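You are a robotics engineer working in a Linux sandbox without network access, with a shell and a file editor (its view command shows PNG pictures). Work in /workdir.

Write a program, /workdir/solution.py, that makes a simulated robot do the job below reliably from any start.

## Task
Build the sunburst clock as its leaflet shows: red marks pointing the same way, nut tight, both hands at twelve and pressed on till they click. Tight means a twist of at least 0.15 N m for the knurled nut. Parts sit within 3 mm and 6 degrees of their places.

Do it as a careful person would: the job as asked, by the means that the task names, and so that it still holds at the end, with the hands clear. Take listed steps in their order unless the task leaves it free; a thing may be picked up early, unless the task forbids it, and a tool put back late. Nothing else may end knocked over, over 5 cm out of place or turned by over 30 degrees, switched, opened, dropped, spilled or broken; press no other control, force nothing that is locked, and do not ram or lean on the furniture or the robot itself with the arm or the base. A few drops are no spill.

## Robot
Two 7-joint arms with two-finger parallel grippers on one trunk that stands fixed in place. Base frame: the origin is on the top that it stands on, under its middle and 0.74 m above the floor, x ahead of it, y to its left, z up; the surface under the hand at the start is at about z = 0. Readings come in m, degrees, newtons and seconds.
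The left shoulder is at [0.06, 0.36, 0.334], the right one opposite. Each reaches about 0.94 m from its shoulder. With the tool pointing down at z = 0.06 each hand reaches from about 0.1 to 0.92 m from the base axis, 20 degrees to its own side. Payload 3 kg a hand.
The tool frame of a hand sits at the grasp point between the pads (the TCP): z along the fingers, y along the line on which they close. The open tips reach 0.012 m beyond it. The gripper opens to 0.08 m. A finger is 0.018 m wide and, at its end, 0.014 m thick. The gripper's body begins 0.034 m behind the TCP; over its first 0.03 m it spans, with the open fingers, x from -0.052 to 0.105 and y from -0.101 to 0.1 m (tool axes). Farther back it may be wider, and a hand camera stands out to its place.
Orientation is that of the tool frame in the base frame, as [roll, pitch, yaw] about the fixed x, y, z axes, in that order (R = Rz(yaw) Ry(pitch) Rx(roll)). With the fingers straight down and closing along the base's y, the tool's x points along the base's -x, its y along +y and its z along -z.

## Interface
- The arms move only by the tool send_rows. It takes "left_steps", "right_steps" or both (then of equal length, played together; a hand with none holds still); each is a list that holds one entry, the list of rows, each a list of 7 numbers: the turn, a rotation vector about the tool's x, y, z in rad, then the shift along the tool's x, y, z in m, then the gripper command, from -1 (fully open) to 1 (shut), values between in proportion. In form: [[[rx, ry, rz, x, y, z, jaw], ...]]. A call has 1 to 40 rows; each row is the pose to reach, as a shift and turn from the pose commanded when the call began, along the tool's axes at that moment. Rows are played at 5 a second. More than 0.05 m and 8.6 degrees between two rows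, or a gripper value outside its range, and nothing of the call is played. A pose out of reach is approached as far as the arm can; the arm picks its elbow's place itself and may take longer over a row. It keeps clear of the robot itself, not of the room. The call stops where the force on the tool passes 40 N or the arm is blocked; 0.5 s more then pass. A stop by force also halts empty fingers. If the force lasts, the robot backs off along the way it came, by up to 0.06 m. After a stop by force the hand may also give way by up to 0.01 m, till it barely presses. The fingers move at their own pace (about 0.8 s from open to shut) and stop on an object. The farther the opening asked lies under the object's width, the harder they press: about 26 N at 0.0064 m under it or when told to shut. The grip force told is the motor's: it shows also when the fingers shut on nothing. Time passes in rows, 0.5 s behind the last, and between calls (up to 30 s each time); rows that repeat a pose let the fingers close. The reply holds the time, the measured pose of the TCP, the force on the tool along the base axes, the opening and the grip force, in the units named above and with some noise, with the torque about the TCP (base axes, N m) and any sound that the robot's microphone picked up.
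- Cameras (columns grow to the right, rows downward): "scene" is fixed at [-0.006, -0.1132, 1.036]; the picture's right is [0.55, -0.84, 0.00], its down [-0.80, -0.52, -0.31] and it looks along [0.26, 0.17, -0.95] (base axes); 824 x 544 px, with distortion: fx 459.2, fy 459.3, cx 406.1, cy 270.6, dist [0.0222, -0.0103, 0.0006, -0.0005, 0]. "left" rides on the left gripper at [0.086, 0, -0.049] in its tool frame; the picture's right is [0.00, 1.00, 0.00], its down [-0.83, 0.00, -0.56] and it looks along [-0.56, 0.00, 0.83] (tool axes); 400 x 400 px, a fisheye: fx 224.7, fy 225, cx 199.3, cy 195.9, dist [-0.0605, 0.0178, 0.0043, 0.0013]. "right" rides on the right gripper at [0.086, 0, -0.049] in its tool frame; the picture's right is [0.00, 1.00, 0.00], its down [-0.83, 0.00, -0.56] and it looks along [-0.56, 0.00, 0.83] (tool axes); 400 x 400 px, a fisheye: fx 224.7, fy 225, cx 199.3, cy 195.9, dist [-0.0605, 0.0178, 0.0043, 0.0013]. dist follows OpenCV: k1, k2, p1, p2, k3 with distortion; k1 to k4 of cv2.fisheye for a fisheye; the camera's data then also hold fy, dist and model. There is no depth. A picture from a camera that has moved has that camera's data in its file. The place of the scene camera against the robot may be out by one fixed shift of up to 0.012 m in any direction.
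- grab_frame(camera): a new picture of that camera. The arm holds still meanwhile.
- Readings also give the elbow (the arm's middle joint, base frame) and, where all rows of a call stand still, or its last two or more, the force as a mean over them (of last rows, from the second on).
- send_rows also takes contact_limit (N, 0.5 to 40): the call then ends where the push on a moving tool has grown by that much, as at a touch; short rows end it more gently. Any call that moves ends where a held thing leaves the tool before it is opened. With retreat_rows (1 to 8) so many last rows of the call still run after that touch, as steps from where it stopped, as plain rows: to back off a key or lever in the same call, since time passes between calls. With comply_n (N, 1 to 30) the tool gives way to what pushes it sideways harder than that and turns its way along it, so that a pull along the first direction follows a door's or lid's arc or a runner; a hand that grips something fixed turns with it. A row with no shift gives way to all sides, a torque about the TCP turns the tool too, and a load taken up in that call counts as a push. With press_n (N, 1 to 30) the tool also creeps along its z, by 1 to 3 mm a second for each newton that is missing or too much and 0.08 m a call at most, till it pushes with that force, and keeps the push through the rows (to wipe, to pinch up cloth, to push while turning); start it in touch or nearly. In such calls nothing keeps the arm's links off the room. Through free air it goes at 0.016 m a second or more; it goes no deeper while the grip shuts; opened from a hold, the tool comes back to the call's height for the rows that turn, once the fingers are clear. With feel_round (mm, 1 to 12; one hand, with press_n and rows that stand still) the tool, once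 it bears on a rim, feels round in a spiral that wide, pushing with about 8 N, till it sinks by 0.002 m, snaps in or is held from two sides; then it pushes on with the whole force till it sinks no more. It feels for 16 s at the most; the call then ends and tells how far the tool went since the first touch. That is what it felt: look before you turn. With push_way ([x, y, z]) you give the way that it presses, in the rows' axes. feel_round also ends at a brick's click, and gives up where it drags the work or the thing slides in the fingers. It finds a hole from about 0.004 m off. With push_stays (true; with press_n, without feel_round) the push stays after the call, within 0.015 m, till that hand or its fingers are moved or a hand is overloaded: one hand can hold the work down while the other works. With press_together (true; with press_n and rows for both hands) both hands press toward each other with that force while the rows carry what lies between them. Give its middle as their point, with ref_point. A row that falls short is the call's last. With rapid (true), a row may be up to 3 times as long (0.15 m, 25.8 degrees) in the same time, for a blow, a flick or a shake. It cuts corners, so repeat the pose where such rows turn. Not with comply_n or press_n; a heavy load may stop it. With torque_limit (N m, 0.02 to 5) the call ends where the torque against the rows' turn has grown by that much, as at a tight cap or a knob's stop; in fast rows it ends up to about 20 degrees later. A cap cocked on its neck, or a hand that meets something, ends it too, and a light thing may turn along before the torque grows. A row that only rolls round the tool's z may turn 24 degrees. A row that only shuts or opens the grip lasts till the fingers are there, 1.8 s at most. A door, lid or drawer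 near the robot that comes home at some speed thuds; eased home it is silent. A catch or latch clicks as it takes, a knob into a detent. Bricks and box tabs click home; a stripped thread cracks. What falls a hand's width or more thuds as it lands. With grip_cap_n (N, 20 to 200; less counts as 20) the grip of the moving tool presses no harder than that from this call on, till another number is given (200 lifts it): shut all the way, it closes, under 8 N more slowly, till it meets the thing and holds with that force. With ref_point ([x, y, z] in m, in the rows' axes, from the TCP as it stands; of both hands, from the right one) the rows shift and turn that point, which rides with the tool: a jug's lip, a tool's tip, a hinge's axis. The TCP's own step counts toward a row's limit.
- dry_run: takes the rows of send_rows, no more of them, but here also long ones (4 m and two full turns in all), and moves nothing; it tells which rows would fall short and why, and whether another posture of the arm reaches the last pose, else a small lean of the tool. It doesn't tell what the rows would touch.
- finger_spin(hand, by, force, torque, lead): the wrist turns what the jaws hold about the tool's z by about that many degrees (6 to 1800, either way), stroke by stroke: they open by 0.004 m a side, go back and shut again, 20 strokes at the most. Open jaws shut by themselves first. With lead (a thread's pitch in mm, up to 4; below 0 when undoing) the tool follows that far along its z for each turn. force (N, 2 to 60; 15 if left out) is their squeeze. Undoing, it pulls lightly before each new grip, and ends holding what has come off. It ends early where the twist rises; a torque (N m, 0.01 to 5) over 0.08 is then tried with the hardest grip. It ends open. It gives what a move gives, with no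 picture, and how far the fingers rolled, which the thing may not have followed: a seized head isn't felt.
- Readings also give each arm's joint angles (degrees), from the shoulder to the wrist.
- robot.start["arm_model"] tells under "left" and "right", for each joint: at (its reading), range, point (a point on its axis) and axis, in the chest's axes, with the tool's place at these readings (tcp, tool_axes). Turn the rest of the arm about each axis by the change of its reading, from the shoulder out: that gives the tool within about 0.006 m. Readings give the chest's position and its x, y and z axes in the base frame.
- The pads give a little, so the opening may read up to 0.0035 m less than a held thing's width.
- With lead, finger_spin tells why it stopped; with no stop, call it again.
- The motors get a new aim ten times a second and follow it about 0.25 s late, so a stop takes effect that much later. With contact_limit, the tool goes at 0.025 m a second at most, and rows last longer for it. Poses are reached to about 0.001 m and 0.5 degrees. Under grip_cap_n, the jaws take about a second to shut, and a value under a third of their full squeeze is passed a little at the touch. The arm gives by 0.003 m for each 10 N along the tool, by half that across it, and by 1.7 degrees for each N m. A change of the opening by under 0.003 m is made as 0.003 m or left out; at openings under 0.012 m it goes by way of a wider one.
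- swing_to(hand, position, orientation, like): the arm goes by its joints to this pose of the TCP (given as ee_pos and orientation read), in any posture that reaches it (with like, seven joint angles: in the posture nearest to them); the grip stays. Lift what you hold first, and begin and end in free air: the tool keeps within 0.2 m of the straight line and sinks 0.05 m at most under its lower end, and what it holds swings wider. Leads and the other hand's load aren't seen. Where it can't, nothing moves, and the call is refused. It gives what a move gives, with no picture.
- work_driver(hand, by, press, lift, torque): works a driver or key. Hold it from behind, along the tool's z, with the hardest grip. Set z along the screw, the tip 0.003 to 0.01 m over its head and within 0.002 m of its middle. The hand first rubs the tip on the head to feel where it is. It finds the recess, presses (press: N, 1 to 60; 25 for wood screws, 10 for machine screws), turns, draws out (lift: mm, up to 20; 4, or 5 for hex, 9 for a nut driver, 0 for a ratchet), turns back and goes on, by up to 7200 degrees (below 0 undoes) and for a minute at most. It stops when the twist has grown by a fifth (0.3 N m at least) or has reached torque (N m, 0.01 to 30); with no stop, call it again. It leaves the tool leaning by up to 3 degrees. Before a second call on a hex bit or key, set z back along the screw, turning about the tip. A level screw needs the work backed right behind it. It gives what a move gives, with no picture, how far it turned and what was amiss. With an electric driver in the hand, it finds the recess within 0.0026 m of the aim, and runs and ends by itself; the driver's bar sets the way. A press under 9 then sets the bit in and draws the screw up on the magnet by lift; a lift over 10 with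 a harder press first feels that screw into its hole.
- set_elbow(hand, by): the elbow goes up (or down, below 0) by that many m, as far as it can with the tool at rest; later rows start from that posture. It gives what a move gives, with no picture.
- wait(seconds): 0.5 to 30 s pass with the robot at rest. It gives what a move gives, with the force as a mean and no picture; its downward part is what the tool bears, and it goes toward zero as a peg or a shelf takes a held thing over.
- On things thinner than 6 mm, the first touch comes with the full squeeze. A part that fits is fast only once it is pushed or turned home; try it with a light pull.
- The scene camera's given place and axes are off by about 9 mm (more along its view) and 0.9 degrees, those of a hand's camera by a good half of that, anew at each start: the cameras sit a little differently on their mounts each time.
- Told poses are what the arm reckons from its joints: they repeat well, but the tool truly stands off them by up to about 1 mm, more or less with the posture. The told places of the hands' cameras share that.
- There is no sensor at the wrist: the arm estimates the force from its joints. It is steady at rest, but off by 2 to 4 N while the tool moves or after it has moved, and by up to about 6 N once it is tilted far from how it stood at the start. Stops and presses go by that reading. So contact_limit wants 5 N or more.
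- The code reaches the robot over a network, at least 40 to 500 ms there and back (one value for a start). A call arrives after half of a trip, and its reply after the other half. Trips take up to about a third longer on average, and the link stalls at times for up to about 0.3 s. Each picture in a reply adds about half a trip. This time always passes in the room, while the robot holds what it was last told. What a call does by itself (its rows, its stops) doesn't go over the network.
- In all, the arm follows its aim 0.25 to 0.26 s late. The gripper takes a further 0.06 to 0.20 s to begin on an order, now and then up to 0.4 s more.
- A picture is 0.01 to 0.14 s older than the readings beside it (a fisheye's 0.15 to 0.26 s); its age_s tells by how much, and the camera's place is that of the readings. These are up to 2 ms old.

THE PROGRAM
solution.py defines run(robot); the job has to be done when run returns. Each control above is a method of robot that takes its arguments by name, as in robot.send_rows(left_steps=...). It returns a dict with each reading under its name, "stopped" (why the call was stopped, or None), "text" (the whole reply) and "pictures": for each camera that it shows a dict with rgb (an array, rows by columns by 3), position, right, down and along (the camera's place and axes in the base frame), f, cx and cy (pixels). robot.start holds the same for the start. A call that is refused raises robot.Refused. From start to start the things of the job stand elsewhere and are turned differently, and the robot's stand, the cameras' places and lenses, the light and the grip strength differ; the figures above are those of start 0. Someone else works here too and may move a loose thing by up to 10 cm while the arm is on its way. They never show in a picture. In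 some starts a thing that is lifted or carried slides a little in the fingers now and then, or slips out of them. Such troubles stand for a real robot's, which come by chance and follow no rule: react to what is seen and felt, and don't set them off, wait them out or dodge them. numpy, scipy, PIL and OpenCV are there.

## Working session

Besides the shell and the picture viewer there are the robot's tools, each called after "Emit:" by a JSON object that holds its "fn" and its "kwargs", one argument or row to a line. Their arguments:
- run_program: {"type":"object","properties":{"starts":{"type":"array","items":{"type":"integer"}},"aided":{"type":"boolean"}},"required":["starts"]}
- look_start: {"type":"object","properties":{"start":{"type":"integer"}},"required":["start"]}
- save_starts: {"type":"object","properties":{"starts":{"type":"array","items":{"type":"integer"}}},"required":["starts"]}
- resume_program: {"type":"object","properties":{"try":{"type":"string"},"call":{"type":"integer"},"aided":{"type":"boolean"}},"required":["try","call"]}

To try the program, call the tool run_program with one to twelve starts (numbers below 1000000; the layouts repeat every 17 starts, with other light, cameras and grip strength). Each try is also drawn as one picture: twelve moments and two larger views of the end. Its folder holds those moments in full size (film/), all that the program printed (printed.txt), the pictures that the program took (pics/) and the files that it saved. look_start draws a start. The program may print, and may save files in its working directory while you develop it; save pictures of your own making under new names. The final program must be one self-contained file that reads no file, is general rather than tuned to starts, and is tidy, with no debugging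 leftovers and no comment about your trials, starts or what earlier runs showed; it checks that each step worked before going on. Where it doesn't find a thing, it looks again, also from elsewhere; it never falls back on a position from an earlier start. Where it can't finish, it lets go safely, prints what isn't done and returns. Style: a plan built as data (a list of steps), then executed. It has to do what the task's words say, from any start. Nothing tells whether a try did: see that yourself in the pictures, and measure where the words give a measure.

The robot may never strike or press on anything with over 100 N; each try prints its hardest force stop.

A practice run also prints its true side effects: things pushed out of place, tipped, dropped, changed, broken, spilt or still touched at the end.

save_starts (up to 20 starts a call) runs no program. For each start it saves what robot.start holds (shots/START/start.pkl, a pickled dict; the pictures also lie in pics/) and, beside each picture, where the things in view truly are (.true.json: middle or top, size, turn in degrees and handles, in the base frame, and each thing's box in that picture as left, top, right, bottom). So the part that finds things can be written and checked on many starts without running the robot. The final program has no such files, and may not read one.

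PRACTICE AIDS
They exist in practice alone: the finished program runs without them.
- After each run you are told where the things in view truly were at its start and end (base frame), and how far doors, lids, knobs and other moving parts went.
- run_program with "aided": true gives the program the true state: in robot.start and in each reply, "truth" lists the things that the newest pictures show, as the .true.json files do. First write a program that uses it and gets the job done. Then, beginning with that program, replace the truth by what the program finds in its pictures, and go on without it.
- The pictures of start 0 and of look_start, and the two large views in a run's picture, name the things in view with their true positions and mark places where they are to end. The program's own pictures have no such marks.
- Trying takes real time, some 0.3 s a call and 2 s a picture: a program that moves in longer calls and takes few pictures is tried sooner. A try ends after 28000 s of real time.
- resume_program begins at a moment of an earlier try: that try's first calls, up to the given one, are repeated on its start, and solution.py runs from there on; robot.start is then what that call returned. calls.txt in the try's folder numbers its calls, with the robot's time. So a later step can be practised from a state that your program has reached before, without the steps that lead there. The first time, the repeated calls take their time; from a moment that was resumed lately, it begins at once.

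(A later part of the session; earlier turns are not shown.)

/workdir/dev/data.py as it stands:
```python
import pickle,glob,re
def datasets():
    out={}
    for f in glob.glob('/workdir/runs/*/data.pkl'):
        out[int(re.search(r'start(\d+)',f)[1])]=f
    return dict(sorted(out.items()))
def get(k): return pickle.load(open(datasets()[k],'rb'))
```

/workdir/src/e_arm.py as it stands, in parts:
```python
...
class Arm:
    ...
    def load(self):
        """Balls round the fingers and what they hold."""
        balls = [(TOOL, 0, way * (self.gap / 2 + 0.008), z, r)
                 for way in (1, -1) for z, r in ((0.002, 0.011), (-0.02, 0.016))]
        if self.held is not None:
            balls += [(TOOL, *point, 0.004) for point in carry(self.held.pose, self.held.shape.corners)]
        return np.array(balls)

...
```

```bash
cd /workdir; cat src/e_arm.py src/f_bench.py
```

```text
# ---------------------------------------------------------------- one arm

OPEN = 0.08
GIVE = 0.3 * MM
PARKED = np.array([[-50.0, -25, 0, 130, 0, 75, -45], [-90.0, -15, 0, 125, 0, 70, -45]])


class Arm:
    """One arm with its gripper and camera. Its poses are kept in the frame of that camera's data."""

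    def __init__(self, robot, side, room):
        self.robot, self.side, self.room = robot, side, room
        self.mount = Mount()
        self.chance = np.random.default_rng(0)
        self.offsets = []
        self.jaw = OPEN
        self.held, self.held_gap = None, 0.0
        self.clicks = 0
        self.read(robot.start)

    def read(self, reply, aim=None):
        """Takes in a reply. The pose last aimed at is kept for as long as the tool follows it."""
        name = self.side + "_"
        self.reading = np.array(reply[name + "ee_pos"])
        self.tool = pose(self.reading + (np.mean(self.offsets[-8:], 0) if self.offsets else 0),
                         Rotation.from_euler("xyz", reply[name + "orientation"], degrees=True).as_matrix())
        self.aim = aim if aim is not None and self.at(aim) and not reply["stopped"] else self.tool
        self.gap = reply[name + "finger_gap"]
        self.force = np.array(reply[name + "force"])
        self.torque = reply[name + "ft_torque"][2]
        self.room.postures[self.side] = np.array(reply[name + "joint angles"])
        self.reply = reply
        self.clicks += any(line.startswith("heard") and ("snap" in line or "click" in line)
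                           for line in reply["text"].splitlines())
        return reply

    def at(self, goal, within=1.1 * MM):
        return norm(self.tool[:3, 3] - goal[:3, 3]) < within and angle_of(inv(self.tool) @ goal) < within / MM

    @property
    def posture(self):
        return self.room.postures[self.side]

    def load(self):
        """Balls round the fingers and what they hold."""
        balls = [(TOOL, 0, way * (self.gap / 2 + 0.008), z, r)
                 for way in (1, -1) for z, r in ((0.002, 0.011), (-0.02, 0.016))]
        if self.held is not None:
            balls += [(TOOL, *point, 0.004) for point in carry(self.held.pose, self.held.shape.corners)]
        return np.array(balls)

    def look(self):
        self.rows([np.eye(4)])
        picture = self.robot.grab_frame(camera=self.side)["pictures"][self.side]
        view = View(picture, self.mount, self.gap, self.held)
        self.offsets.append(view.tool[:3, 3] - self.reading)
        self.tool = view.tool
        return view

    def rows(self, steps, **options):
        """Plays steps that are given in the tool's frame; returns why they were stopped, or None."""
        jaw = float(np.clip(1 - 2 * self.jaw / OPEN, -1, 1))
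        rows = [[*map(float, untwist(step)[[3, 4, 5, 0, 1, 2]]), jaw] for step in steps]
        try:
            reply = self.robot.send_rows(**{self.side + "_steps": [rows]}, **options)
        except self.robot.Refused as refusal:
            raise Setback(f"the {self.side} arm refused a move ({refusal})")
        return self.read(reply, None if "press_n" in options else self.aim @ steps[-1])["stopped"]

    def glide(self, goal, step=0.025, **options):
        """Moves the tool straight toward the goal; returns why it stopped, or None."""
        stops = between(self.aim, goal, step)
        for first in range(0, len(stops), 40):
            stopped = self.rows([inv(self.aim) @ stop for stop in stops[first:first + 40]], **options)
            if stopped:
                return stopped
        return None

    def move(self, goal, step=0.025, **options):
        """A straight move through free air."""
        for _ in range(3):
            stopped = self.glide(goal, step, **options)
            if self.at(goal):
                return
        if not self.at(goal, 2.5 * MM):
            raise Setback(f"the {self.side} arm did not get there ({stopped or 'out of reach'})")

    def rise(self, by, step=0.025):
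        return self.glide(shift(z=by) @ self.aim, step)

    def withdraw(self):
        """Rises straight up, out of whatever the fingers are among."""
        lowest = (carry(self.tool, self.load()[:, 1:4])[:, 2] - self.load()[:, 4]).min()
        if lowest < TRAVEL_HEIGHT:
            self.rise(TRAVEL_HEIGHT + 0.005 - lowest, 0.012)

    def press(self, force, steps=(np.eye(4),) * 4, **options):
        """Pushes straight down with this force while the steps are played."""
        return self.rows(steps, press_n=force, push_way=(-self.tool[2, :3]).tolist(), **options)

    def ease(self):
        """Takes back the push that is left after pressing."""
        self.rise(np.clip(self.force[2], 0, 40) * GIVE)

    def set_jaw(self, gap):
        self.jaw = gap
        self.rows([np.eye(4)] * 3)

    def swing(self, goal):
        """Takes the arm by its joints to a posture, on a way that keeps clear of everything."""
        route = self.room.route(self.side, goal, self.load(), self.chance)
        if route is None:
            raise Setback(f"the {self.side} arm found no free way")
        for start, end in zip([self.posture, *route], route):
            for posture in np.linspace(start, end, 2 + int((abs(end - start) / [50, 40, 50, 40, 90, 50, 170]).max()))[1:]:
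                tool = tool_of(self.side, posture)
                try:
                    reply = self.read(self.robot.swing_to(
                        hand=self.side, position=tool[:3, 3].tolist(), like=posture.tolist(),
                        orientation=Rotation.from_matrix(tool[:3, :3]).as_euler("xyz", degrees=True).tolist()))
                except self.robot.Refused as refusal:
                    raise Setback(f"the {self.side} arm refused a swing ({refusal})")
                if reply["stopped"]:
                    raise Setback(f"the {self.side} arm was stopped ({reply['stopped']})")

    def swing_to(self, tool):
        _, posture = self.room.best_posture(self.side, [tool], self.posture, self.load())
        if posture is None:
            raise Setback(f"the {self.side} arm cannot stand there")
        self.swing(posture)

    def park(self, posture=PARKED[0]):
        if abs(self.posture - posture)[:6].max() > 12:
            self.swing(np.r_[posture[:6], np.clip(self.posture[6], -140, 50)])


# ---------------------------------------------------------------- what lies where

TABLE_MIDDLE, TABLE_EXTENT = (0.28, -0.08), (0.38, 0.68)
# Camera places (x, y to the arm's own side, z) and tilts from which the table is seen.
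LOOKOUTS = [((0.32, 0.10, 0.40), 10), ((0.17, 0.15, 0.37), 20), ((0.32, 0.42, 0.40), 20)]
# Distance, yaw and tilt of the views of the back that calibrate a camera, with spares.
CALIBRATION_VIEWS = [(0.24, -20, 30), (0.17, -20, 0), (0.16, 70, 15), (0.15, 150, 0),
                     (0.2, 30, 20), (0.19, 110, 10), (0.2, -70, 10), (0.22, 0, 0), (0.22, 90, 0)]
KIT = [(DIAL, 1), (NUT, 1), (MINUTE_HAND, 1), (HOUR_HAND, 1), (BROWN_RAY, 3), (TEAL_RAY, 3)]
RAYS, HANDS = (BROWN_RAY, TEAL_RAY), (HOUR_HAND, MINUTE_HAND)
SMALL = (NUT, *HANDS)
# The heights at which a loose part may lie: table and ray rest; back, rays and dial.
REST_HEIGHT = 0.01
ON_TABLE, ON_CLOCK = (0.0, REST_HEIGHT), (0.018, 0.026, 0.029)
SEARCH_PLACES = list(product((0.42, 0.18), (-0.25, 0.25, -0.5, 0.0, 0.5)))


def apart(a, b):
    return norm(a[:2, 3] - b[:2, 3])


def share_found(thing, pieces):
    """How much of these pieces of its outline was found, or None if too few were in sight."""
    found = np.concatenate([m.found[pieces[m.pieces]] for m in thing.matches])
    return found.mean() if len(found) >= 5 else None


def is_back(back, heading_known):
    """Whether a fit agrees with the back's rings, its spokes and its red mark."""
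    spokes, mark = share_found(back, BACK.edges.bulge > 0), share_found(back, BACK.edges.tone == "red")
    return back.quality > 0.5 and (spokes or 0) > 0.5 and (heading_known if mark is None else mark > 0.4)


class Bench:
    """The arms, and what their cameras have found out about the table."""

    def __init__(self, robot):
        self.room = Room()
        self.arms = {side: Arm(robot, side, self.room) for side in SIDES}
        self.back = None
        self.mounted = []
        self.loose = []
        self.lost = {}
        self.kit_places = []

    def other(self, arm):
        return self.arms[SIDES[1 - SIDES.index(arm.side)]]

    def set_back(self, where):
        self.back = self.room.clock = where

    def clock(self, back):
        """The parts that are on the back, where they are when it lies at this pose."""
        return [Thing(part.shape, back @ part.pose) for part in self.mounted]

    def covers(self, view, back):
        held = [Thing(view.held.shape, view.tool @ view.held.pose)] if view.held else []
        return self.clock(back) + held

    def fit_back(self, views, guess, spread, reach):
        return fit(BACK, views, guess, spread, reach, self.covers)

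    def seek_back(self, view):
        """The back, wherever it lies in this picture, or None."""
        if self.back is None:
            guesses = search(BACK, [view], TABLE_MIDDLE, TABLE_EXTENT, 0.0, 0.004, 3)
        else:
            way = heading(self.back)
            guesses = search(BACK, [view], self.back[:2, 3], 0.13, 0.0, 0.003, 3, (way - 28, way + 28))
        spread = leeway(4, 1.5, 0.3, 2) if view.mount.calibrated else leeway(8, 8, 1, 3)
        nearest = max((self.fit_back([view], guess, spread, 8) for guess in guesses),
                      key=lambda back: back.quality, default=None)
        if nearest is None:
            return None
        for angle in (0, 60, -60, 120, -120, 180):
            back = self.fit_back([view], nearest.pose @ turn("z", angle), spread, 3)
            if is_back(back, self.back is not None and not angle):
                return back
        return None

    def see_back(self, arm, view):
        """Brings the back's pose up to date; False if the arm had to go and look for it."""
        back = self.fit_back([view], self.back, leeway(2, 1, 0.3, 1), 6)
        back = back if is_back(back, True) else self.seek_back(view)
        if back:
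            self.set_back(back.pose)
            return True
        arm.withdraw()
        for view in chain(self.views_of(arm, self.back[:3, 3], 0.28), self.lookouts(arm)):
            back = self.seek_back(view)
            if back:
                self.set_back(back.pose)
                return False
        raise Setback("the clock back is out of sight")

    def views_of(self, arm, place, distance):
        """Pictures of a place from the sides that the arm gets to."""
        self.other(arm).park()
        for yaw in (0, 90, -90, 45, -45, 180):
            for tilt in (15, 35):
                try:
                    arm.swing_to(camera_on(place, distance, yaw, tilt))
                except Setback:
                    continue
                yield arm.look()
                break

    def lookouts(self, arm, places=LOOKOUTS):
        """Takes a picture from each of these places that the arm gets to."""
        self.other(arm).park()
        for (x, y, z), tilt in places:
            try:
                arm.swing_to(camera_at((x, y if arm.side == "left" else -y, z), 0, tilt))
            except Setback:
                continue
            yield arm.look()

    def find_back_and_leaflet(self):
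        for arm in self.arms.values():
            for view in self.lookouts(arm):
                if self.room.leaflet is None:
                    guesses = search(LEAFLET, [view], (0.52, -0.1), (0.2, 0.36), 0.0, 0.004, 1, (-25, 25))
                    leaflets = [fit(LEAFLET, [view], guess, leeway(10, 6, 1, 3), 8) for guess in guesses]
                    if leaflets and leaflets[0].quality > 0.75:
                        self.room.leaflet = level(leaflets[0].pose, 0.0)
                back = self.seek_back(view)
                if back:
                    self.set_back(level(back.pose, 0.0))
                if self.back is not None and self.room.leaflet is not None:
                    return
        if self.back is None:
            raise Setback("the clock back was not found")

    def calibrate(self, arm):
        """Learns how the arm's camera sits, from views of the back."""
        self.other(arm).park()
        views, backs = [], []
        for distance, yaw, tilt in CALIBRATION_VIEWS * 2:
            try:
                arm.swing_to(camera_on(carry(self.back, (0, 0, 0.018)), distance,
                                       -yaw if arm.side == "left" else yaw, tilt))
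            except Setback:
                continue
            view = arm.look()
            back = self.seek_back(view)
            if back is None:
                continue
            if apart(back.pose, self.back) > 0.03:
                views, backs = [], []
            self.set_back(level(back.pose, 0.0))
            views, backs = views[-3:] + [view], backs[-3:] + [back]
            if len(views) == 4:
                error, where, worst = calibrate(views, backs)
                if worst < 0.7:
                    arm.mount.error, arm.mount.calibrated = error, True
                    backs = [self.fit_back([view], where, leeway(1, 1, 0.3, 0.3), 2) for view in views]
                    arm.mount.error, where, _ = calibrate(views, backs)
                    return self.set_back(where)
        raise Setback(f"the {arm.side} camera could not be calibrated")

    def vacant(self, places, keep_off=0.11):
        """Where a part could lie that is not yet known, at least keep_off from the clock's axis."""
        vacant = norm(places - self.back[:2, 3], axis=-1) >= keep_off
        for x, y, radius in ((0.05, 0.36, 0.08), (0.05, -0.36, 0.08), (-0.01, 0, 0.06)):
            vacant &= norm(places - (x, y), axis=-1) > radius
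        if self.room.leaflet is not None:
            x, y = np.moveaxis((places - self.room.leaflet[:2, 3]) @ self.room.leaflet[:2, :2], -1, 0)
            vacant &= (x < 0) | (abs(y) > LEAFLET_WIDTH / 2)
        for thing in self.loose:
            outline = carry(thing.pose, thing.shape.corners)[:, :2]
            for corner in np.linspace(outline, outline.mean(0), 6).reshape(-1, 2):
                vacant &= norm(places - corner, axis=-1) > 0.012
        return vacant

    def seek(self, shape, views, count, centre=TABLE_MIDDLE, extent=TABLE_EXTENT, heights=(0.0,), shun=()):
        """Notes up to so many more loose parts of a shape, away from the places to shun."""
        shun = [*shun, *(part.pose for part in self.clock(self.back) if part.shape is shape)]
        things = []
        for z in heights:
            def vacant(places):
                free = self.vacant(places, 0.0 if z > REST_HEIGHT else 0.065 if len(heights) > 1 else 0.11)
                for where in shun:
                    free &= norm(places - where[:2, 3], axis=-1) > 0.015
                return free

            guesses = search(shape, views, centre, extent, z, 0.003 if shape is DIAL else 0.002, 4 * count + 2,
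                             vacant=vacant)
            things += [fit(shape, views, guess, leeway(3, 0.5, 0.3, 6), 3) for guess in guesses]
        found = []
        for thing in sorted(things, key=lambda thing: -thing.quality):
            if thing.quality > 0.5 and len(found) < count and self.vacant(thing.pose[:2, 3], 0.0):
                found.append(Thing(shape, level(thing.pose, thing.pose[2, 3]), thing.quality))
                self.loose.append(found[-1])
        return found

    def seek_near(self, shape, place, shun=()):
        """Looks closely round a place for one more loose part of a shape."""
        on_clock = norm(place[:2] - self.back[:2, 3]) < 0.2
        for arm in sorted(self.arms.values(), key=lambda arm: abs(ROOT[arm.side][1, 3] - place[1])):
            views = list(islice(self.views_of(arm, np.r_[place[:2], 0.0], 0.25), 2))
            if views:
                back = on_clock and self.seek_back(views[-1])
                if back:
                    self.set_back(back.pose)
                found = self.seek(shape, views, 1, place[:2], 0.15, ON_TABLE + ON_CLOCK * int(on_clock), shun)
                if found:
                    return found
        return []

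    def look_for(self, shape):
        """Finds a part that is missing: where it was last seen, then all over the table, then more closely."""
        lost = self.lost.get(shape, [])
        found = self.seek_near(shape, lost[-1][:3, 3]) if lost else []
        if not found:
            views = [view for arm in self.arms.values() for view in self.lookouts(arm)]
            found = self.seek(shape, views, 1, heights=ON_TABLE, shun=lost)
        for place in [self.back[:2, 3], *SEARCH_PLACES]:
            found = found or self.seek_near(shape, np.array(place))
        if not found:
            raise Setback(f"no {shape.name} was found")
        return found

    def lose(self, shape, where):
        """Notes that a part is not, or no longer, at this pose."""
        self.lost.setdefault(shape, []).append(where)

    def survey(self, step):
        """Finds the back and the leaflet, calibrates both cameras, and finds the loose parts."""
        for arm in self.arms.values():
            arm.rise(max(0.36 - arm.tool[2, 3], 0.01), 0.04)
        self.find_back_and_leaflet()
        views = []
        for arm in self.arms.values():
            if not arm.mount.calibrated:
                self.calibrate(arm)
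            views += self.lookouts(arm)
        self.loose = []
        for shape, count in KIT:
            self.seek(shape, views, count, heights=(REST_HEIGHT if shape in RAYS else 0.0,))
        self.kit_places = [thing.pose[:2, 3] for thing in self.loose if thing.shape not in RAYS]
        rays = [thing.pose for thing in self.loose if thing.shape in RAYS]
        if rays:
            self.room.clutter = level(np.median(rays, 0), 0.0) @ shift(0.095)
```

```bash
cd /workdir; cat src/g_grip.py
```

```text
# ---------------------------------------------------------------- taking hold

HOVER = 0.06
TIP_CLEARANCE = 1.6 * MM
TOUCH = 6.0

# The tool's pose in the part's frame, the part's width there, and how much is against that grip.
Grip = namedtuple("Grip", "tool width drawback")
Choice = namedtuple("Choice", "cost thing arm grip posture parked")


def grip_at(x, y, floor, yaw, tilt, width, drawback):
    """A grip with the fingers' lowest corner just above the floor and their pads over x, y."""
    sine, cosine = np.sin(np.radians(tilt)), np.cos(np.radians(tilt))
    height = floor + TIP_CLEARANCE + TIP * cosine + 0.009 * abs(sine)
    tool = shift(x, y, height) @ turn("z", yaw) @ shift(0.002 * sine) @ downward(0, tilt)
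    return Grip(tool, width, drawback + (1.5 + abs(tilt) / 10 if tilt else 0))


def grips(shape):
    tilts, yaws = (0, -10, 15, 30), range(-180, 180, 15)
    if shape in RAYS:
        found = [grip_at(x, 0, 0, yaw, tilt, 0.027 + 0.2 * min(x + 0.009, 0), yaw / 200 - x * 60)
                 for x, yaw, tilt in product((0, -0.025, -0.043), (0, 180), tilts)]
    elif shape is DIAL:
        found = [grip_at(*spun((0.055, 0), angle), 0.003, angle + side, tilt, 0.005, 0)
                 for angle, side, tilt in product(yaws, (90, -90), tilts)]
    elif shape is NUT:
        found = [grip_at(0, 0, 0, yaw, tilt, 0.026, 0) for yaw, tilt in product(yaws, tilts)]
    else:
        found = [grip_at(0, 0, 0, yaw, tilt, 0.012, 4 * np.sin(np.radians(yaw)) ** 2 + (180 - abs(yaw)) / 200)
                 for yaw, tilt in product(yaws, tilts)]
    return sorted(found, key=lambda grip: grip.drawback)


def opening_for(shape, grip):
    return grip.width + (0.0055 if shape in RAYS else 0.011)


def finger_points(gap):
    """Points on the ends of the open fingers, in the tool's frame."""
    across = np.linspace(gap / 2, gap / 2 + 0.015, 5)
    return np.array(list(product(np.linspace(-0.01, 0.01, 6), np.r_[across, -across], [TIP])))


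def lifted(frame, by=HOVER):
    return shift(z=by) @ frame


def flat(thing):
    return level(thing.pose, thing.pose[2, 3])


class Picker(Bench):
    """Picks loose parts up and lays them down."""

    def __init__(self, robot):
        super().__init__(robot)
        self.barred = []
        self.taken_from = None

    def fingers_fit(self, thing, tool, gap):
        points = carry(tool, finger_points(gap))
        for other in [*self.loose, Thing(BACK, self.back), *self.clock(self.back)]:
            local = carry(inv(other.pose), points)
            tops = other.shape.top_at(local)
            if other is not thing and ((tops > 0) & (local[:, 2] < tops + 0.5 * MM)).any():
                return False
        return True

    def posture_over(self, arm, tool, near):
        """Cost and posture above a pose, from which the tool can go straight down to it."""
        return self.room.best_posture(arm.side, [tool, lifted(tool)], near)

    def misgiving(self, arm, tool):
        """A cost for poses near those at which this step has already failed."""
        return sum(8 * np.exp(-apart(tool, failed) / 0.03 - angle_of(inv(tool) @ failed) / 30)
                   for side, failed in self.barred if side == arm.side)

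    def choose(self, things, place):
        """The best part, arm and grip; with a place on the back, one that can also set it there."""
        best = Choice(np.inf, None, None, None, None, None)
        standing = dict(self.room.postures)
        for parked, arm in product(range(len(PARKED)), self.arms.values()):
            self.room.postures.update(standing)
            self.room.postures[self.other(arm).side] = PARKED[parked]
            for thing, grip in product(things, grips(things[0].shape)):
                tool = thing.pose @ grip.tool
                cost = grip.drawback + 2 * parked + (arm.posture[0] < -35) + self.misgiving(arm, tool)
                if cost + 1 > best.cost or not self.fingers_fit(thing, tool, opening_for(thing.shape, grip)):
                    continue
                strain, posture = self.posture_over(arm, tool, arm.posture)
                cost += strain
                if cost < best.cost and place is not None:
                    cost += self.posture_over(arm, self.back @ place @ grip.tool, posture)[0]
                if cost < best.cost:
                    best = Choice(cost, thing, arm, grip, posture, PARKED[parked])
        self.room.postures.update(standing)
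        return best if best.thing else None

    def recognise(self, shape, view, near):
        """The best fit of a shape in a close picture, near a pose."""
        guesses = [near, *search(shape, [view], near[:2, 3], 0.025, near[2, 3], 0.0015, 2)]
        return max((fit(shape, [view], guess, leeway(3, 0.6, 0.3, 3), 6) for guess in guesses),
                   key=lambda thing: thing.quality)

    def confirm(self, thing, view):
        """Brings a loose part and its neighbours up to date; False if it is not where it was taken to be."""
        before, seen = thing.pose, self.recognise(thing.shape, view, thing.pose)
        if thing.shape in HANDS:
            rival = self.recognise(HANDS[1 - HANDS.index(thing.shape)], view, before)
            if rival.quality > max(seen.quality + 0.03, 0.6):
                self.loose = [other for other in self.loose if other.shape is not rival.shape]
                self.loose.append(Thing(rival.shape, flat(rival)))
                seen.quality = 0.0
        if seen.quality < 0.5:
            self.loose.remove(thing)
            self.lose(thing.shape, before)
            return False
        for other in self.loose:
            if other is not thing and apart(other.pose, before) < 0.08:
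                neighbour = fit(other.shape, [view], other.pose, leeway(2, 0.5, 0.3, 2), 4)
                other.pose = flat(neighbour) if neighbour.quality > 0.7 else other.pose
        thing.pose = flat(seen)
        if thing.shape is NUT:
            thing.pose[:3, :3] = before[:3, :3]
        return apart(thing.pose, before) < 0.012 and angle_of(inv(before) @ thing.pose) < 8

    def approach(self, shape, place):
        """Brings an arm above a loose part; returns the choice and the picture from there."""
        for _ in range(5):
            things = [thing for thing in self.loose if thing.shape is shape] or self.look_for(shape)
            choice = self.choose(things, place) or self.choose(things, None)
            if choice is None:
                self.loose = [thing for thing in self.loose if thing.shape is not shape]
                self.lose(shape, things[0].pose)
                raise Setback(f"the {shape.name} is out of reach")
            _, thing, arm, grip, posture, parked = choice
            self.barred.append((arm.side, thing.pose @ grip.tool))
            self.other(arm).park(parked)
            arm.jaw = opening_for(shape, grip)
            arm.rows([np.eye(4)])
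            arm.swing(posture)
            view = arm.look()
            if self.confirm(thing, view) and self.fingers_fit(thing, thing.pose @ grip.tool, arm.jaw):
                return choice, view
            self.barred.pop()
        raise Setback(f"the {shape.name} is not where it was seen")

    def feel_height(self, arm, thing, grip):
        """The height of what a small part lies on, by a light touch of the fingertips beside it."""
        arm.glide(lifted(thing.pose @ grip.tool, -4 * MM), 2 * MM, contact_limit=TOUCH)
        arm.press(4)
        height = arm.tool[2, 3] - grip.tool[2, 3] + TIP_CLEARANCE
        arm.ease()
        if abs(height - thing.pose[2, 3]) > 2.5 * MM:
            raise Setback(f"the fingers met something beside the {thing.shape.name}")
        return height

    def pick(self, shape, place):
        """Picks up a loose part for a place on the back and returns the arm that holds it."""
        (_, thing, arm, grip, _, _), high = self.approach(shape, place)
        arm.move(lifted(thing.pose @ grip.tool, 0.016), 0.005, contact_limit=TOUCH + 2)
        views = [high, arm.look()]
        seen = fit(shape, views[1:], thing.pose, leeway(1, 0.5, 0.3, 1), 4)
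        if seen.quality < 0.5:
            self.barred.pop()
            raise Setback(f"the {shape.name} moved as the hand came")
        if shape in SMALL:
            where, spread = level(seen.pose, self.feel_height(arm, thing, grip)), leeway(1, 0.02, 0.1, 2)
        else:
            where, spread = flat(seen), leeway(1, 0.7, 0.3, 1)
        thing.pose = flat(fit(shape, views, where, spread, 3))
        arm.move(thing.pose @ grip.tool, 0.003, contact_limit=TOUCH + 1)
        arm.set_jaw(0.0)
        view = arm.look()
        seen = fit(shape, [view], thing.pose, leeway(1, 0.02 if shape in SMALL else 0.1, 0.3, 2), 4)
        if seen.quality < 0.4 or not -0.004 < arm.gap - grip.width < 0.003:
            raise Setback(f"the fingers did not close well on the {shape.name}")
        self.barred.pop()
        self.loose.remove(thing)
        self.taken_from = thing.pose
        arm.held = Thing(shape, inv(view.tool) @ seen.pose)
        arm.held_gap = arm.gap
        arm.rise(HOVER, 0.015)
        return arm

    def check_hold(self, arm):
        """Raises a setback, and notes where to look, if the part has left the fingers."""
        if arm.held is not None and arm.gap < arm.held_gap - 0.003:
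            shape, arm.held = arm.held.shape, None
            self.lose(shape, arm.tool)
            raise Setback(f"the {shape.name} slipped out of the fingers")

    def let_go(self, arm):
        arm.set_jaw(arm.gap + 0.01)
        arm.held = None
        arm.withdraw()

    def free_spots(self, shape):
        """Poses among the places of the kit's parts where there is room for this part and the fingers."""
        places = np.array([np.mean(three, 0) for three in combinations_with_replacement(self.kit_places, 3)])
        outline = np.vstack([shape.corners[:, :2], circle(0.025)[::30]])
        for place in sorted(places, key=lambda place: norm(place - places.mean(0))):
            for angle in range(0, 360, 45):
                if self.vacant(place + spun(outline, angle), 0.165).all():
                    yield shift(*place) @ turn("z", angle)

    def set_down(self, arm, first=()):
        """Lays what the arm holds on the first free spot that it reaches."""
        for spot in chain(first, self.free_spots(arm.held.shape)):
            goal = spot @ inv(arm.held.pose)
            posture = self.posture_over(arm, goal, arm.posture)[1]
            if posture is not None:
                arm.swing(posture)
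                self.check_hold(arm)
                arm.glide(lifted(goal, -2 * MM), 0.003, contact_limit=TOUCH)
                self.loose.append(Thing(arm.held.shape, spot))
                return self.let_go(arm)
        raise Setback(f"there is no free spot for the {arm.held.shape.name}")
```

```bash
cd /workdir; cat src/h_job.py src/i_plan.py; cat dev/spy.py; cat solution.py
```

```text
# ---------------------------------------------------------------- building the clock

PIN_TOP, SHAFT_TOP, DIAL_FACE, HUB_HEIGHT = 0.025, 0.056, 0.029, 0.009
NUT_OPENING, BESIDE_SHAFT = 0.036, 0.0055
NUT_GRIP_HEIGHT = DIAL_FACE + 0.0035 + TIP
STROKE = 180.0
# The clock lies loose, so it is pressed onto the table through the nut while that is turned.
HOLD_DOWN = 15.0
TIGHT = 0.24
GRIP_PRESSES, TIP_PRESSES = (16, 19, 22), (22, 26, 30, 34)
# The ways in which a part may have slid in the fingers, in the tool's frame.
SLIDES = [np.eye(4), *(shift(x, 0, z) for x, z in product((-0.005, 0, 0.005), (-0.004, 0.004))),
          *(shift(z=0.008) @ turn(axis, angle) @ shift(z=-0.008)
            for axis, angle in product("yz", (-32, -24, -16, -8, 8, 16, 24, 32)))]


class Job(Picker):
    """The steps of the plan."""

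    def see_held(self, arm, view):
        """Brings the pose of the part in the fingers up to date."""
        def fit_held(guess, spread, reach):
            return fit(shape, [view], guess, spread, reach, carrier=lambda view: view.tool)

        self.check_hold(arm)
        shape, before = arm.held.shape, arm.held.pose
        held = fit_held(before, leeway(1, 0.05, 0.5, 2) if shape in SMALL else leeway(1, 0.3, 1, 2), 4)
        if held.quality < 0.6 or apart(held.pose, before) > 1.2 * MM:
            slid = max((fit_held(slide @ before, leeway(2, 2, 3, 4), 8) for slide in SLIDES),
                       key=lambda thing: thing.quality)
            held = slid if slid.quality > held.quality + 0.08 else held
        if held.quality < 0.45:
            raise Setback(f"the {shape.name} has shifted in the fingers")
        if shape is NUT:
            held.pose = held.pose @ turn("z", -heading(inv(before) @ held.pose))
        arm.held = view.held = held

    def see_both(self, arm):
        """Looks at the held part and at the back; False if the back has moved too far to go straight on."""
        view, before = arm.look(), self.back
        self.see_held(arm, view)
        return self.see_back(arm, view) and apart(before, self.back) < 0.012

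    def goal(self, arm, place, above=0.0):
        """The tool pose that has the held part so far above its place."""
        return self.back @ lifted(place, above) @ inv(arm.held.pose)

    def offset(self, arm, place):
        """The held part's pose in the frame of its place."""
        return inv(self.back @ place) @ arm.tool @ arm.held.pose

    def carry_over(self, arm, place):
        """Brings the held part above its place, wherever the back now lies."""
        for _ in range(4):
            posture = self.posture_over(arm, self.goal(arm, place), arm.posture)[1]
            if posture is None:
                self.set_down(arm)
                raise Setback("the part has to be taken another way round")
            arm.swing(posture)
            if self.see_both(arm) and arm.at(self.goal(arm, place, HOVER), 0.012):
                return
        raise Setback("the clock back does not stay in place")

    def lower(self, arm, place, play):
        """Lowers the held part over its pins or shaft till it is within play of its place."""
        entry = (PIN_TOP if arm.held.shape in RAYS else SHAFT_TOP) - place[2, 3]

        def stuck():
            self.check_hold(arm)
            return self.offset(arm, place)[2, 3] > play

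        for spiral in (2.0, 3.0, 4.0):
            arm.move(self.goal(arm, place, entry + 0.004), 0.005, contact_limit=TOUCH + 2)
            if not self.see_both(arm):
                raise Setback("the clock back moved as the part came")
            arm.move(self.goal(arm, place, entry + 0.002))
            arm.glide(self.goal(arm, place, -MM), MM, contact_limit=TOUCH)
            for options in ({}, {"feel_round": spiral}):
                if stuck():
                    arm.press(8, [np.eye(4)] * 12, **options)
                    arm.ease()
            if not stuck():
                return
            arm.rise(entry + 0.004 - self.offset(arm, place)[2, 3], 0.003)
        raise Setback(f"the {arm.held.shape.name} does not go down to its place")

    def in_place(self, part, view):
        seen = fit(part.shape, [view], self.back @ part.pose, leeway(2, 1.5, 1.5, 2), 4)
        off = inv(self.back @ part.pose) @ seen.pose
        return (seen.quality > 0.5 and norm(off[:2, 3]) < 0.0025 and off[2, 3] < 0.003 and lean(off) < 3.5
                and (part.shape is NUT or abs(heading(off)) < 5))

    def check_placed(self, arm):
        """Looks, from up to three sides, whether the part that was let go last is at its place."""
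        part = self.mounted[-1]
        for view in chain([arm.look()], islice(self.views_of(arm, carry(self.back, part.pose[:3, 3]), 0.17), 2)):
            if self.see_back(arm, view) and self.in_place(part, view):
                return
        self.mounted.pop()
        self.lose(part.shape, self.back @ part.pose)
        raise Setback(f"the {part.shape.name} is not at its place")

    def lay(self, step):
        """Lays a ray, the dial or the nut on the back."""
        arm = self.pick(step.shape, step.place)
        self.carry_over(arm, step.place)
        self.lower(arm, step.place, 1.2 * MM if step.shape is NUT else 1.8 * MM)
        self.let_go(arm)
        self.mounted.append(Thing(step.shape, step.place))
        self.check_placed(arm)

    def on_axis(self, height, yaw):
        return shift(*carry(self.back, (0, 0, height))) @ downward(yaw)

    def stand_on_axis(self, height, gap, stroke):
        """Brings a hand over the clock's axis, with room to go down to a height and roll there by a stroke."""
        standing, options = dict(self.room.postures), []
        for arm, yaw in product(self.arms.values(), range(-180, 180, 20)):
            self.room.postures.update({**standing, self.other(arm).side: PARKED[0]})
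            start = self.on_axis(height, yaw)
            tools = [start @ turn("z", stroke), start @ turn("z", stroke / 2), start, lifted(start)]
            cost, posture = self.room.best_posture(arm.side, tools, arm.posture)
            options.append((cost + (arm.posture[0] < -35) + self.misgiving(arm, start), yaw, arm, posture))
        self.room.postures.update(standing)
        _, yaw, arm, posture = min(options, key=lambda option: option[:2])
        if posture is None:
            raise Setback("the clock is out of reach")
        self.barred.append((arm.side, self.on_axis(height, yaw)))
        self.other(arm).park()
        arm.set_jaw(gap)
        arm.swing(posture)
        before = self.back
        if not self.see_back(arm, arm.look()) or apart(before, self.back) > 0.012:
            raise Setback("the clock back moved as the hand came")
        arm.move(self.on_axis(height + 0.016, yaw), 0.005, contact_limit=TOUCH + 2)
        return arm, yaw

    def nut_height(self, arm):
        """How high the nut's underside is over the dial's face."""
        view, before = arm.look(), self.back
        if not self.see_back(arm, view) or apart(before, self.back) > 0.004:
            raise Setback("the clock back moved under the hand")
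        seen = max((fit(NUT, [view], self.back @ shift(z=DIAL_FACE + z * MM), leeway(0.2, 1.5, 0.1, 1), 3)
                    for z in (1, 4, 7)), key=lambda thing: thing.quality)
        if seen.quality < 0.45:
            raise Setback("the nut is not seen on its thread")
        height = (inv(self.back) @ seen.pose)[2, 3]
        self.mounted[-1].pose = shift(z=height)
        return height - DIAL_FACE

    def grip_nut(self, arm):
        arm.set_jaw(0.0)
        if abs(arm.gap - 0.025) > 0.003:
            raise Setback("the fingers did not close well on the nut")

    def release_nut(self, arm, yaw, back_to=None):
        """Opens, comes back to the grip's height, and rolls to an angle of the stroke if one is given."""
        arm.ease()
        arm.set_jaw(NUT_OPENING)
        start = self.on_axis(NUT_GRIP_HEIGHT, yaw)
        rolled = (heading(inv(start) @ arm.aim) + 45) % 360 - 45
        back_to = rolled if back_to is None else back_to
        stops = [start @ turn("z", angle) for angle in np.linspace(rolled, back_to, 2 + int(abs(rolled - back_to) / 22))]
        arm.rows([inv(arm.aim) @ stop for stop in stops])
        if not arm.at(stops[-1]):
            arm.move(stops[-1])

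    def wring(self, arm, yaw, idle):
        """Turns on in small steps; True once the mean twist, over its idle reading, shows the nut tight."""
        twists, force = [], HOLD_DOWN
        for _ in range(45):
            arm.press(force, [turn("z", 1), turn("z", 2.5), turn("z", 2.5)])
            twists.append(arm.torque - idle)
            if (inv(self.back) @ arm.tool)[2, 3] < NUT_GRIP_HEIGHT - 0.0025:
                # The fingers have slid down the nut, and their tips would rub on the dial.
                self.release_nut(arm, yaw)
                self.grip_nut(arm)
                twists, force = [], max(force - 1, 11)
            if len(twists) >= 5 and np.mean(twists[-5:]) >= TIGHT:
                return True
            if len(twists) >= 12 and np.mean(twists[-8:]) < 0.06:
                break
        return False

    def tighten(self, step):
        """Runs the nut down its thread, stroke by stroke, and turns it tight."""
        arm, yaw = self.stand_on_axis(NUT_GRIP_HEIGHT, NUT_OPENING, STROKE)
        arm.move(self.on_axis(NUT_GRIP_HEIGHT, yaw), 0.002, contact_limit=TOUCH + 1)
        idle, height, seated = [arm.torque], self.mounted[-1].pose[2, 3] - DIAL_FACE, False
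        for stroke in range(30):
            self.grip_nut(arm)
            if seated:
                tight, resisted = self.wring(arm, yaw, np.median(idle)), False
            else:
                rows = 10 if height > 4.5 * MM else 20
                turns = [turn("z", STROKE * (row + 1) / rows) for row in range(rows)]
                tight, resisted = False, bool(arm.press(HOLD_DOWN, turns, torque_limit=0.22))
                idle += [] if resisted else [arm.torque]
            self.release_nut(arm, yaw, 0.0)
            if seated or resisted or stroke % 4 == 3:
                height = self.nut_height(arm)
                if tight and height < 2 * MM:
                    return arm.withdraw()
                arm.move(self.on_axis(NUT_GRIP_HEIGHT, yaw))
            seated = resisted and height < 2 * MM
        raise Setback("the nut does not get tight")

    def press_home(self, arm, forces, clicks):
        """Presses harder and harder till a further click is heard."""
        for force in forces:
            if arm.clicks == clicks:
                arm.press(force, [np.eye(4)] * 6)
        height = (inv(self.back) @ arm.tool)[2, 3]
        arm.ease()
        return height

    def push_with_tips(self, place):
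        """Pushes a hub home with the fingertips, close beside the shaft, and returns the arm."""
        home = place[2, 3] + HUB_HEIGHT + TIP
        arm, yaw = self.stand_on_axis(home, BESIDE_SHAFT, 0.0)
        clicks = arm.clicks
        arm.glide(self.on_axis(home - MM, yaw), MM, contact_limit=TOUCH)
        height = self.press_home(arm, TIP_PRESSES, clicks)
        if arm.clicks == clicks and abs(height - home) > 0.7 * MM:
            raise Setback("it did not click")
        arm.withdraw()
        return arm

    def press_on(self, step):
        """Sets a hand on its shaft, pointing at twelve, and presses it till it clicks."""
        clicked = False
        if self.mounted[-1].shape is not step.shape:
            arm = self.pick(step.shape, step.place)
            self.carry_over(arm, step.place)
            clicks = arm.clicks
            self.lower(arm, step.place, 2.5 * MM)
            if arm.clicks == clicks and self.see_both(arm):
                hub = arm.aim @ arm.held.pose
                arm.glide(hub @ turn("z", -heading(self.offset(arm, step.place))) @ inv(arm.held.pose))
            self.press_home(arm, GRIP_PRESSES, clicks)
            clicked = arm.clicks > clicks
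            self.let_go(arm)
            self.mounted.append(Thing(step.shape, step.place))
        self.check_placed(arm if clicked else self.push_with_tips(step.place))

    def stand_clear(self, step):
        for arm in self.arms.values():
            arm.withdraw()
            arm.park()

    def recover(self):
        """After a setback: puts down what is held and brings the hands up, empty."""
        for arm in self.arms.values():
            try:
                self.check_hold(arm)
                if arm.held is None and arm.jaw == 0:
                    arm.ease()
                    arm.set_jaw(arm.gap + 0.006)
                arm.withdraw()
                if arm.held is not None:
                    in_the_way = arm.held.shape in RAYS or apart(self.taken_from, self.back) < 0.17
                    self.set_down(arm, [] if in_the_way else [self.taken_from])
            except Setback as setback:
                print(f"While recovering: {setback}")

    def carry_out(self, step):
        """Tries a step till it has worked; False if it does not."""
        self.barred = []
        for _ in range(ATTEMPTS):
            try:
                step.action(self, step)
                return True
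            except Setback as setback:
                print(f"{step.name}: {setback}")
                self.recover()
        return False


# ---------------------------------------------------------------- the plan

Step = namedtuple("Step", "name action shape place", defaults=(None, None))
ATTEMPTS = 8


def ray_step(shape, hour):
    return Step(f"{shape.name} at {hour}", Job.lay, shape, turn("z", -30 * hour) @ shift(0.088, 0, 0.018))


STAND_CLEAR = Step("hands clear", Job.stand_clear)
PLAN = [
    Step("parts found", Job.survey),
    *(ray_step(BROWN_RAY, hour) for hour in (12, 4, 8)),
    *(ray_step(TEAL_RAY, hour) for hour in (2, 6, 10)),
    Step("dial on, red marks the same way", Job.lay, DIAL, shift(z=0.026)),
    Step("nut on its thread", Job.lay, NUT, shift(z=0.0363)),
    Step("nut tight", Job.tighten),
    Step("hour hand at twelve", Job.press_on, HOUR_HAND, shift(z=0.039)),
    Step("minute hand at twelve", Job.press_on, MINUTE_HAND, shift(z=0.048)),
    STAND_CLEAR,
]


def run(robot):
    job = Job(robot)
    for number, step in enumerate(PLAN):
        if not job.carry_out(step):
            job.carry_out(STAND_CLEAR)
            print("Not done:", "; ".join(left.name for left in PLAN[number:]))
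            return
    print("The clock is built.")
"""dev instrumentation: logs fits and replies to log.txt, keeps pictures with truth, stores state per step"""
import sys,time,pickle,traceback; sys.path[:0]=['/workdir','/workdir/dev']
import clock as C, numpy as np
np.set_printoptions(precision=2,suppress=True,linewidth=200)
SC=np.array([1e3]*3+[57.3]*3)
SH={x.name:x for x in(C.BACK,C.DIAL,C.NUT,C.BROWN_RAY,C.TEAL_RAY,C.HOUR_HAND,C.MINUTE_HAND,C.LEAFLET)}
LOG=None
def log(*a):
    global LOG
    LOG=LOG or open('log.txt','w'); print(*a,file=LOG,flush=True)
class Spy:
    def __init__(s,robot):
        s._r=robot; s.start=robot.start; s.Refused=robot.Refused; s.n=0; s.truth=robot.start.get('truth'); s.fits=[]; s.views={}; s.t=0
    def __getattr__(s,name):
        f=getattr(s._r,name)
        def call(**kw):
            s.n+=1
            try: r=f(**kw)
            except s.Refused as e: log(f' #{s.n} {name} REFUSED {e}'); raise
            if name=='grab_frame': s.truth=r.get('truth')
            else:
                side=kw.get('hand') or ('left' if 'left_steps' in kw else 'right'); s.t=r['t']
                opt={k:v for k,v in kw.items() if k not in('hand','left_steps','right_steps','position','orientation','like','push_way')}
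                extra=[l[:110] for l in r['text'].split('\n') if not l.startswith(('left','right','chest','t:'))]
                who=sys._getframe(1)
                while who.f_code.co_name in('rows','glide','move','rise','press','set_jaw','swing'): last=who.f_code.co_name; who=who.f_back
                if opt or extra or r['stopped']: log(f" #{s.n} {who.f_code.co_name} {side[0]} {opt} z={r[side+'_ee_pos'][2]*1e3:.1f} F={r[side+'_force']} T={r[side+'_ft_torque'][2]} gap={r[side+'_finger_gap']}/{r[side+'_grip_force']} {extra or ''}")
            return r
        return call
def wrapm(cls,name,after):
    f=getattr(cls,name)
    def g(self,*a,**k):
        r=f(self,*a,**k); after(self,r,*a); return r
    setattr(cls,name,g)
def install(robot):
    spy=Spy(robot); fit0=C.fit; V0=C.View.__init__
    def init(self,picture,*a,**k):
        V0(self,picture,*a,**k); self.pic=picture; self.n=spy.n; self.truth=spy.truth
    C.View.__init__=init
    def fit(shape,views,guess,spread,reach=4.,covers=lambda v,w:(),carrier=None):
        t=fit0(shape,views,guess,spread,reach,covers,carrier or (lambda v:np.eye(4)))
        who=sys._getframe(1)
        while who.f_code.co_name in('fit_back','<genexpr>'): who=who.f_back
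        if views[0].mount.calibrated and (who.f_code.co_name!='seek' or t.quality>.45):
            log(f"   fit#{views[-1].n} {who.f_code.co_name} {shape.name} q={t.quality:.2f} n={sum(len(m.found) for m in t.matches)} d={C.untwist(C.inv(guess)@t.pose)*SC} at={t.pose[:3,3]*1e3}")
            spy.fits.append(dict(who=who.f_code.co_name,shape=shape.name,held=carrier is not None,guess=guess,pose=t.pose,q=t.quality,spread=spread,reach=reach,views=[v.n for v in views],covers=[[(c.shape.name,c.pose) for c in covers(v,t.pose)] for v in views]))
        for v in views: spy.views[v.n]=dict(pic=v.pic,gap=v.gap,error=v.mount.error,truth=v.truth)
        return t
    C.fit=fit
    wrapm(C.Picker,'choose',lambda j,r,*a: log('choice',r and (r.arm.side,round(r.cost,1),round(r.grip.drawback,1),round(C.heading(r.grip.tool)),r.posture.round(),r.parked[0])))
    wrapm(C.Job,'offset',lambda j,r,*a: log('   offset',C.untwist(r)*SC))
    wrapm(C.Job,'nut_height',lambda j,r,*a: log('   nut height',round(r*1e3,2),[(t['yaw'],t['foot_top_z'][0]) for t in spy.truth or [] if t['name'] in('knurled nut','clock back')]))
    spy.save=lambda: pickle.dump(dict(fits=spy.fits,views=spy.views),open('fits.pkl','wb'))
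    return spy
def restore(job,path):
    s=pickle.load(open(path,'rb'))
    job.set_back(s['back']); job.loose=[C.Thing(SH[n],p) for n,p in s['loose']]; job.mounted=[C.Thing(SH[n],p) for n,p in s['mounted']]
    job.room.leaflet=s['leaflet']; job.room.clutter=s['clutter']; job.kit_places=s.get('kit',[t.pose[:2,3] for t in job.loose])
    for k,a in job.arms.items(): a.mount.error,a.offsets,a.jaw=s['err'][k]; a.mount.calibrated=True; a.read(a.reply)
def store(job,spy,path='state.pkl'):
    pickle.dump(dict(back=job.back,loose=[(t.shape.name,t.pose) for t in job.loose],mounted=[(t.shape.name,t.pose) for t in job.mounted],leaflet=job.room.leaflet,clutter=job.room.clutter,kit=job.kit_places,err={s:(a.mount.error,a.offsets,a.jaw) for s,a in job.arms.items()},n=spy.n),open(path,'wb'))
def run(robot,state=None,first=0,last=99,prepare=None):
    spy=install(robot); job=C.Job(spy); t0=time.time()
    try:
        if state: restore(job,state)
        if prepare: prepare(job)
        for k,step in list(enumerate(C.PLAN))[first:last+1]:
            log(f'== {k} {step.name} call {spy.n} t={spy.t} real={time.time()-t0:.0f}')
            if not job.carry_out(step): print('GAVE UP at',step.name); job.carry_out(C.STAND_CLEAR); break
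            store(job,spy,f'state{k}.pkl')
        else: print('done',round(time.time()-t0),'s')
    except Exception: traceback.print_exc(file=sys.stdout)
    spy.save()
import sys; sys.path[:0]=['/workdir','/workdir/dev']
import spy
def run(robot): spy.run(robot,'/workdir/runs/007_start8/state.pkl',8)
```

```bash
cd /workdir; ls dev; cat dev/pv.py | head -60; python3 -c "
import json
d=json.load(open('shots/0/'+[f for f in __import__('os').listdir('shots/0') if f.endswith('true.json')][0])) if any(f.endswith('true.json') for f in __import__('os').listdir('shots/0')) else None
print(d)
"; ls shots/0 shots/0/*
```

```text
__pycache__
build.sh
cal1.py
cal_back_cam.npy
cal_back_tcp.npy
cal_lback_cam.npy
cals.pkl
data.py
g1.py
g2.py
g_job_old.txt
geo.py
kin.py
kin0.py
lib.py
m0.png
m1.png
m2.png
m3.png
m4.png
mont.py
mount.py
pv.py
sh1.py
show.py
show_fits.py
spy.py
t1.py
t2.py
t3.py
t4.py
t5.py
t6.py
t7.py
t_kin.py
tri.py
v.png
v2.png
vis.py
import sys,time; sys.path[:0]=['/workdir','/workdir/dev']
from clock import *
from data import *
from PIL import Image
np.set_printoptions(precision=2,suppress=True,linewidth=200)
def grid(ims,cols,out='/workdir/dev/v.png'):
    ims=list(ims)
    while len(ims)%cols: ims.append(np.zeros_like(ims[0]))
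    Image.fromarray(np.vstack([np.hstack(ims[i:i+cols]) for i in range(0,len(ims),cols)])).save(out)
def true_pose(t):
    n=t['name']; c=t['centre']; z=t['foot_top_z'][0]
    if 'ray' in n and 'rest' not in n: return shift(c[0],c[1],z)@turn('z',t['yaw'])@shift(-.006 if 'brown' in n else .008)
    off={'clock back':-.0103,'short hour hand':-.014,'long minute hand':-.0215,'clock leaflet':-.0965}.get(n,0)
    return shift(c[0],c[1],z)@turn('z',t['yaw']+90)@shift(off)
SH={'clock back':BACK,'short hour hand':HOUR_HAND,'long minute hand':MINUTE_HAND,'clock leaflet':LEAFLET,'clock dial':DIAL,'knurled nut':NUT,'long brown ray':BROWN_RAY,'short teal ray':TEAL_RAY}
def views(d,mounts=None):
    mounts=mounts or {s:Mount() for s in SIDES}; out=[]
    for s in d['shots']:
        v=View(s['pic'],mounts[s['side']],s['gap']); v.tag=s['tag']; v.side=s['side']; v.truth=s['truth']; v.raw=s['pic']['rgb']; out.append(v)
    return out
def tr(v,name,d=None):
    L=[t for t in v.truth if t['name']==name] or ([t for t in d['truth'] if t['name']==name] if d else [])
    return [true_pose(t) for t in L]
def err(A,B):
    return np.r_[(A[:3,3]-B[:3,3])*1e3,wrap(heading(A)-heading(B)),lean(A)]
def overlay(v,m,where,s=2,crop=None,size=None):
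    im=cv2.resize(getattr(v,'raw',np.clip(v.image,0,255).astype(np.uint8)),None,fx=s,fy=s,interpolation=cv2.INTER_CUBIC)
    px=v.pixels(carry(where,m.points)); r=((px-m.pixels)*m.normals).sum(1)
    for p,q,f,e in zip(px,m.pixels,m.found,r):
        col=(0,255,0) if f and abs(e)<.8 else (255,0,255) if f else (0,80,255)
        cv2.circle(im,tuple(np.round((p+.5)*s-.5).astype(int)),1,col,-1)
        if f and abs(e)>=.8: cv2.line(im,tuple(np.round((p+.5)*s-.5).astype(int)),tuple(np.round((q+.5)*s-.5).astype(int)),col,1)
    if crop:
        c=((px.max(0)+px.min(0))/2*s).astype(int) if len(px) else np.array([200*s]*2); h=crop*s//2
        im=np.pad(im,((h,h),(h,h),(0,0)))[c[1]:c[1]+2*h,c[0]:c[0]+2*h].copy()
    return im
import pickle
def cviews(k):
    d=get(k); V=views(d); C=pickle.load(open('/workdir/dev/cals.pkl','rb'))
    for v in V: v.mount.error=C[k,v.side][0]; v.mount.calibrated=True
    return d,V
None
shots/0/start.pkl

shots/0:
pics
start.pkl

shots/0/pics:
000_left.json
000_left.png
000_left.true.json
000_right.json
000_right.png
000_right.true.json
000_scene.json
000_scene.png
000_scene.true.json
```

```bash
cd /workdir; cat shots/0/pics/000_scene.true.json | head -c 2500; echo; cat dev/data.py; cat dev/t7.py | head -40
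```

```text
{"time_s": 0.0, "things": [{"name": "clock back", "centre": [0.25, -0.027, 0.028], "size": [0.278, 0.263, 0.056], "yaw": 96.0, "tilt": 0, "foot_top_z": [0.0, 0.056], "box": [375, 244, 483, 360]}, {"name": "long brown ray", "centre": [0.166, 0.268, 0.014], "size": [0.132, 0.027, 0.008], "yaw": 89.0, "tilt": 0, "foot_top_z": [0.01, 0.018], "box": [278, 250, 326, 284]}, {"name": "long brown ray", "centre": [0.26, 0.27, 0.014], "size": [0.132, 0.027, 0.008], "yaw": 91.0, "tilt": 0, "foot_top_z": [0.01, 0.018], "box": [301, 221, 349, 252]}, {"name": "long brown ray", "centre": [0.353, 0.272, 0.014], "size": [0.132, 0.027, 0.008], "yaw": 93.0, "tilt": 0, "foot_top_z": [0.01, 0.018], "box": [322, 192, 370, 221]}, {"name": "short teal ray", "centre": [0.213, 0.255, 0.014], "size": [0.104, 0.027, 0.008], "yaw": 89.0, "tilt": 0, "foot_top_z": [0.01, 0.018], "box": [299, 241, 337, 268]}, {"name": "short teal ray", "centre": [0.307, 0.257, 0.014], "size": [0.104, 0.027, 0.008], "yaw": 91.0, "tilt": 0, "foot_top_z": [0.01, 0.018], "box": [321, 212, 359, 237]}, {"name": "short teal ray", "centre": [0.401, 0.26, 0.014], "size": [0.104, 0.027, 0.008], "yaw": 93.0, "tilt": 0, "foot_top_z": [0.01, 0.018], "box": [342, 183, 380, 206]}, {"name": "clock dial", "centre": [0.284, -0.364, 0.007], "size": [0.114, 0.114, 0.013], "yaw": 48.0, "tilt": 0, "foot_top_z": [0.0, 0.013], "box": [536, 345, 571, 398]}, {"name": "knurled nut", "centre": [0.221, -0.244, 0.005], "size": [0.026, 0.026, 0.009], "yaw": 174.0, "tilt": 0, "foot_top_z": [0.0, 0.009], "box": [496, 360, 508, 372]}, {"name": "short hour hand", "centre": [0.002, -0.122, 0.005], "size": [0.012, 0.04, 0.009], "yaw": 16.0, "tilt": 0, "foot_top_z": [0.0, 0.009], "box": [395, 419, 412, 427]}, {"name": "long minute hand", "centre":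 [0.052, -0.217, 0.005], "size": [0.012, 0.055, 0.009], "yaw": -55.0, "tilt": 0, "foot_top_z": [0.0, 0.009], "box": [451, 414, 456, 440]}, {"name": "clock leaflet", "centre": [0.518, -0.062, 0.133], "size": [0.42, 0.193, 0.265], "yaw": -88.0, "tilt": 0, "foot_top_z": [0.0, 0.265], "box": [402, 101, 617, 297]}, {"name": "medium tree tier", "centre": [0.345, 0.535, 0.031], "size": [0.126, 0.126, 0.061], "yaw": -108.0, "tilt": 0, "foot_top_z": [0.0, 0.061], "box": [234, 135, 286, 183]}, {"name": "ray rest", "centre": [0.281, 0.262, 0.005], "size": [0.06, 0.28, 0.01], "yaw": -89.0, "tilt": 0, "foot_top_z": [0.0, 0.01], "box": [289, 182, 374, 285]}, {"name": "tree leaflet", "centre": [0.574, 0.68, 0.133],
import pickle,glob,re
def datasets():
    out={}
    for f in glob.glob('/workdir/runs/*/data.pkl'):
        out[int(re.search(r'start(\d+)',f)[1])]=f
    return dict(sorted(out.items()))
def get(k): return pickle.load(open(datasets()[k],'rb'))
from pv import *
ims=[]
for k in (0,12):
    d,V=cviews(k); vs=[v for v in V if v.side=='right' and v.tag.startswith('survey')]
    c=search(MINUTE_HAND,vs,(.25,-.36),(.32,.38),0,.002,12)
    T=[T for v in vs for T in tr(v,'long minute hand')][0]; print(T[:2,3],[g[:2,3].round(3).tolist() for g in c], fit(MINUTE_HAND,vs,T,leeway(3,.5,.3,6),3).quality)
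    for v in vs:
        im=v.raw.copy()
        for i,g in enumerate(c):
            p=v.pixels(carry(g,[[0,0,0],[.049,0,0]])).astype(int); cv2.line(im,tuple(p[0]),tuple(p[1]),(255,0,255),1); cv2.putText(im,str(i),tuple(p[0]),0,.35,(0,255,0))
        ims.append(im)
grid(ims,3)
```

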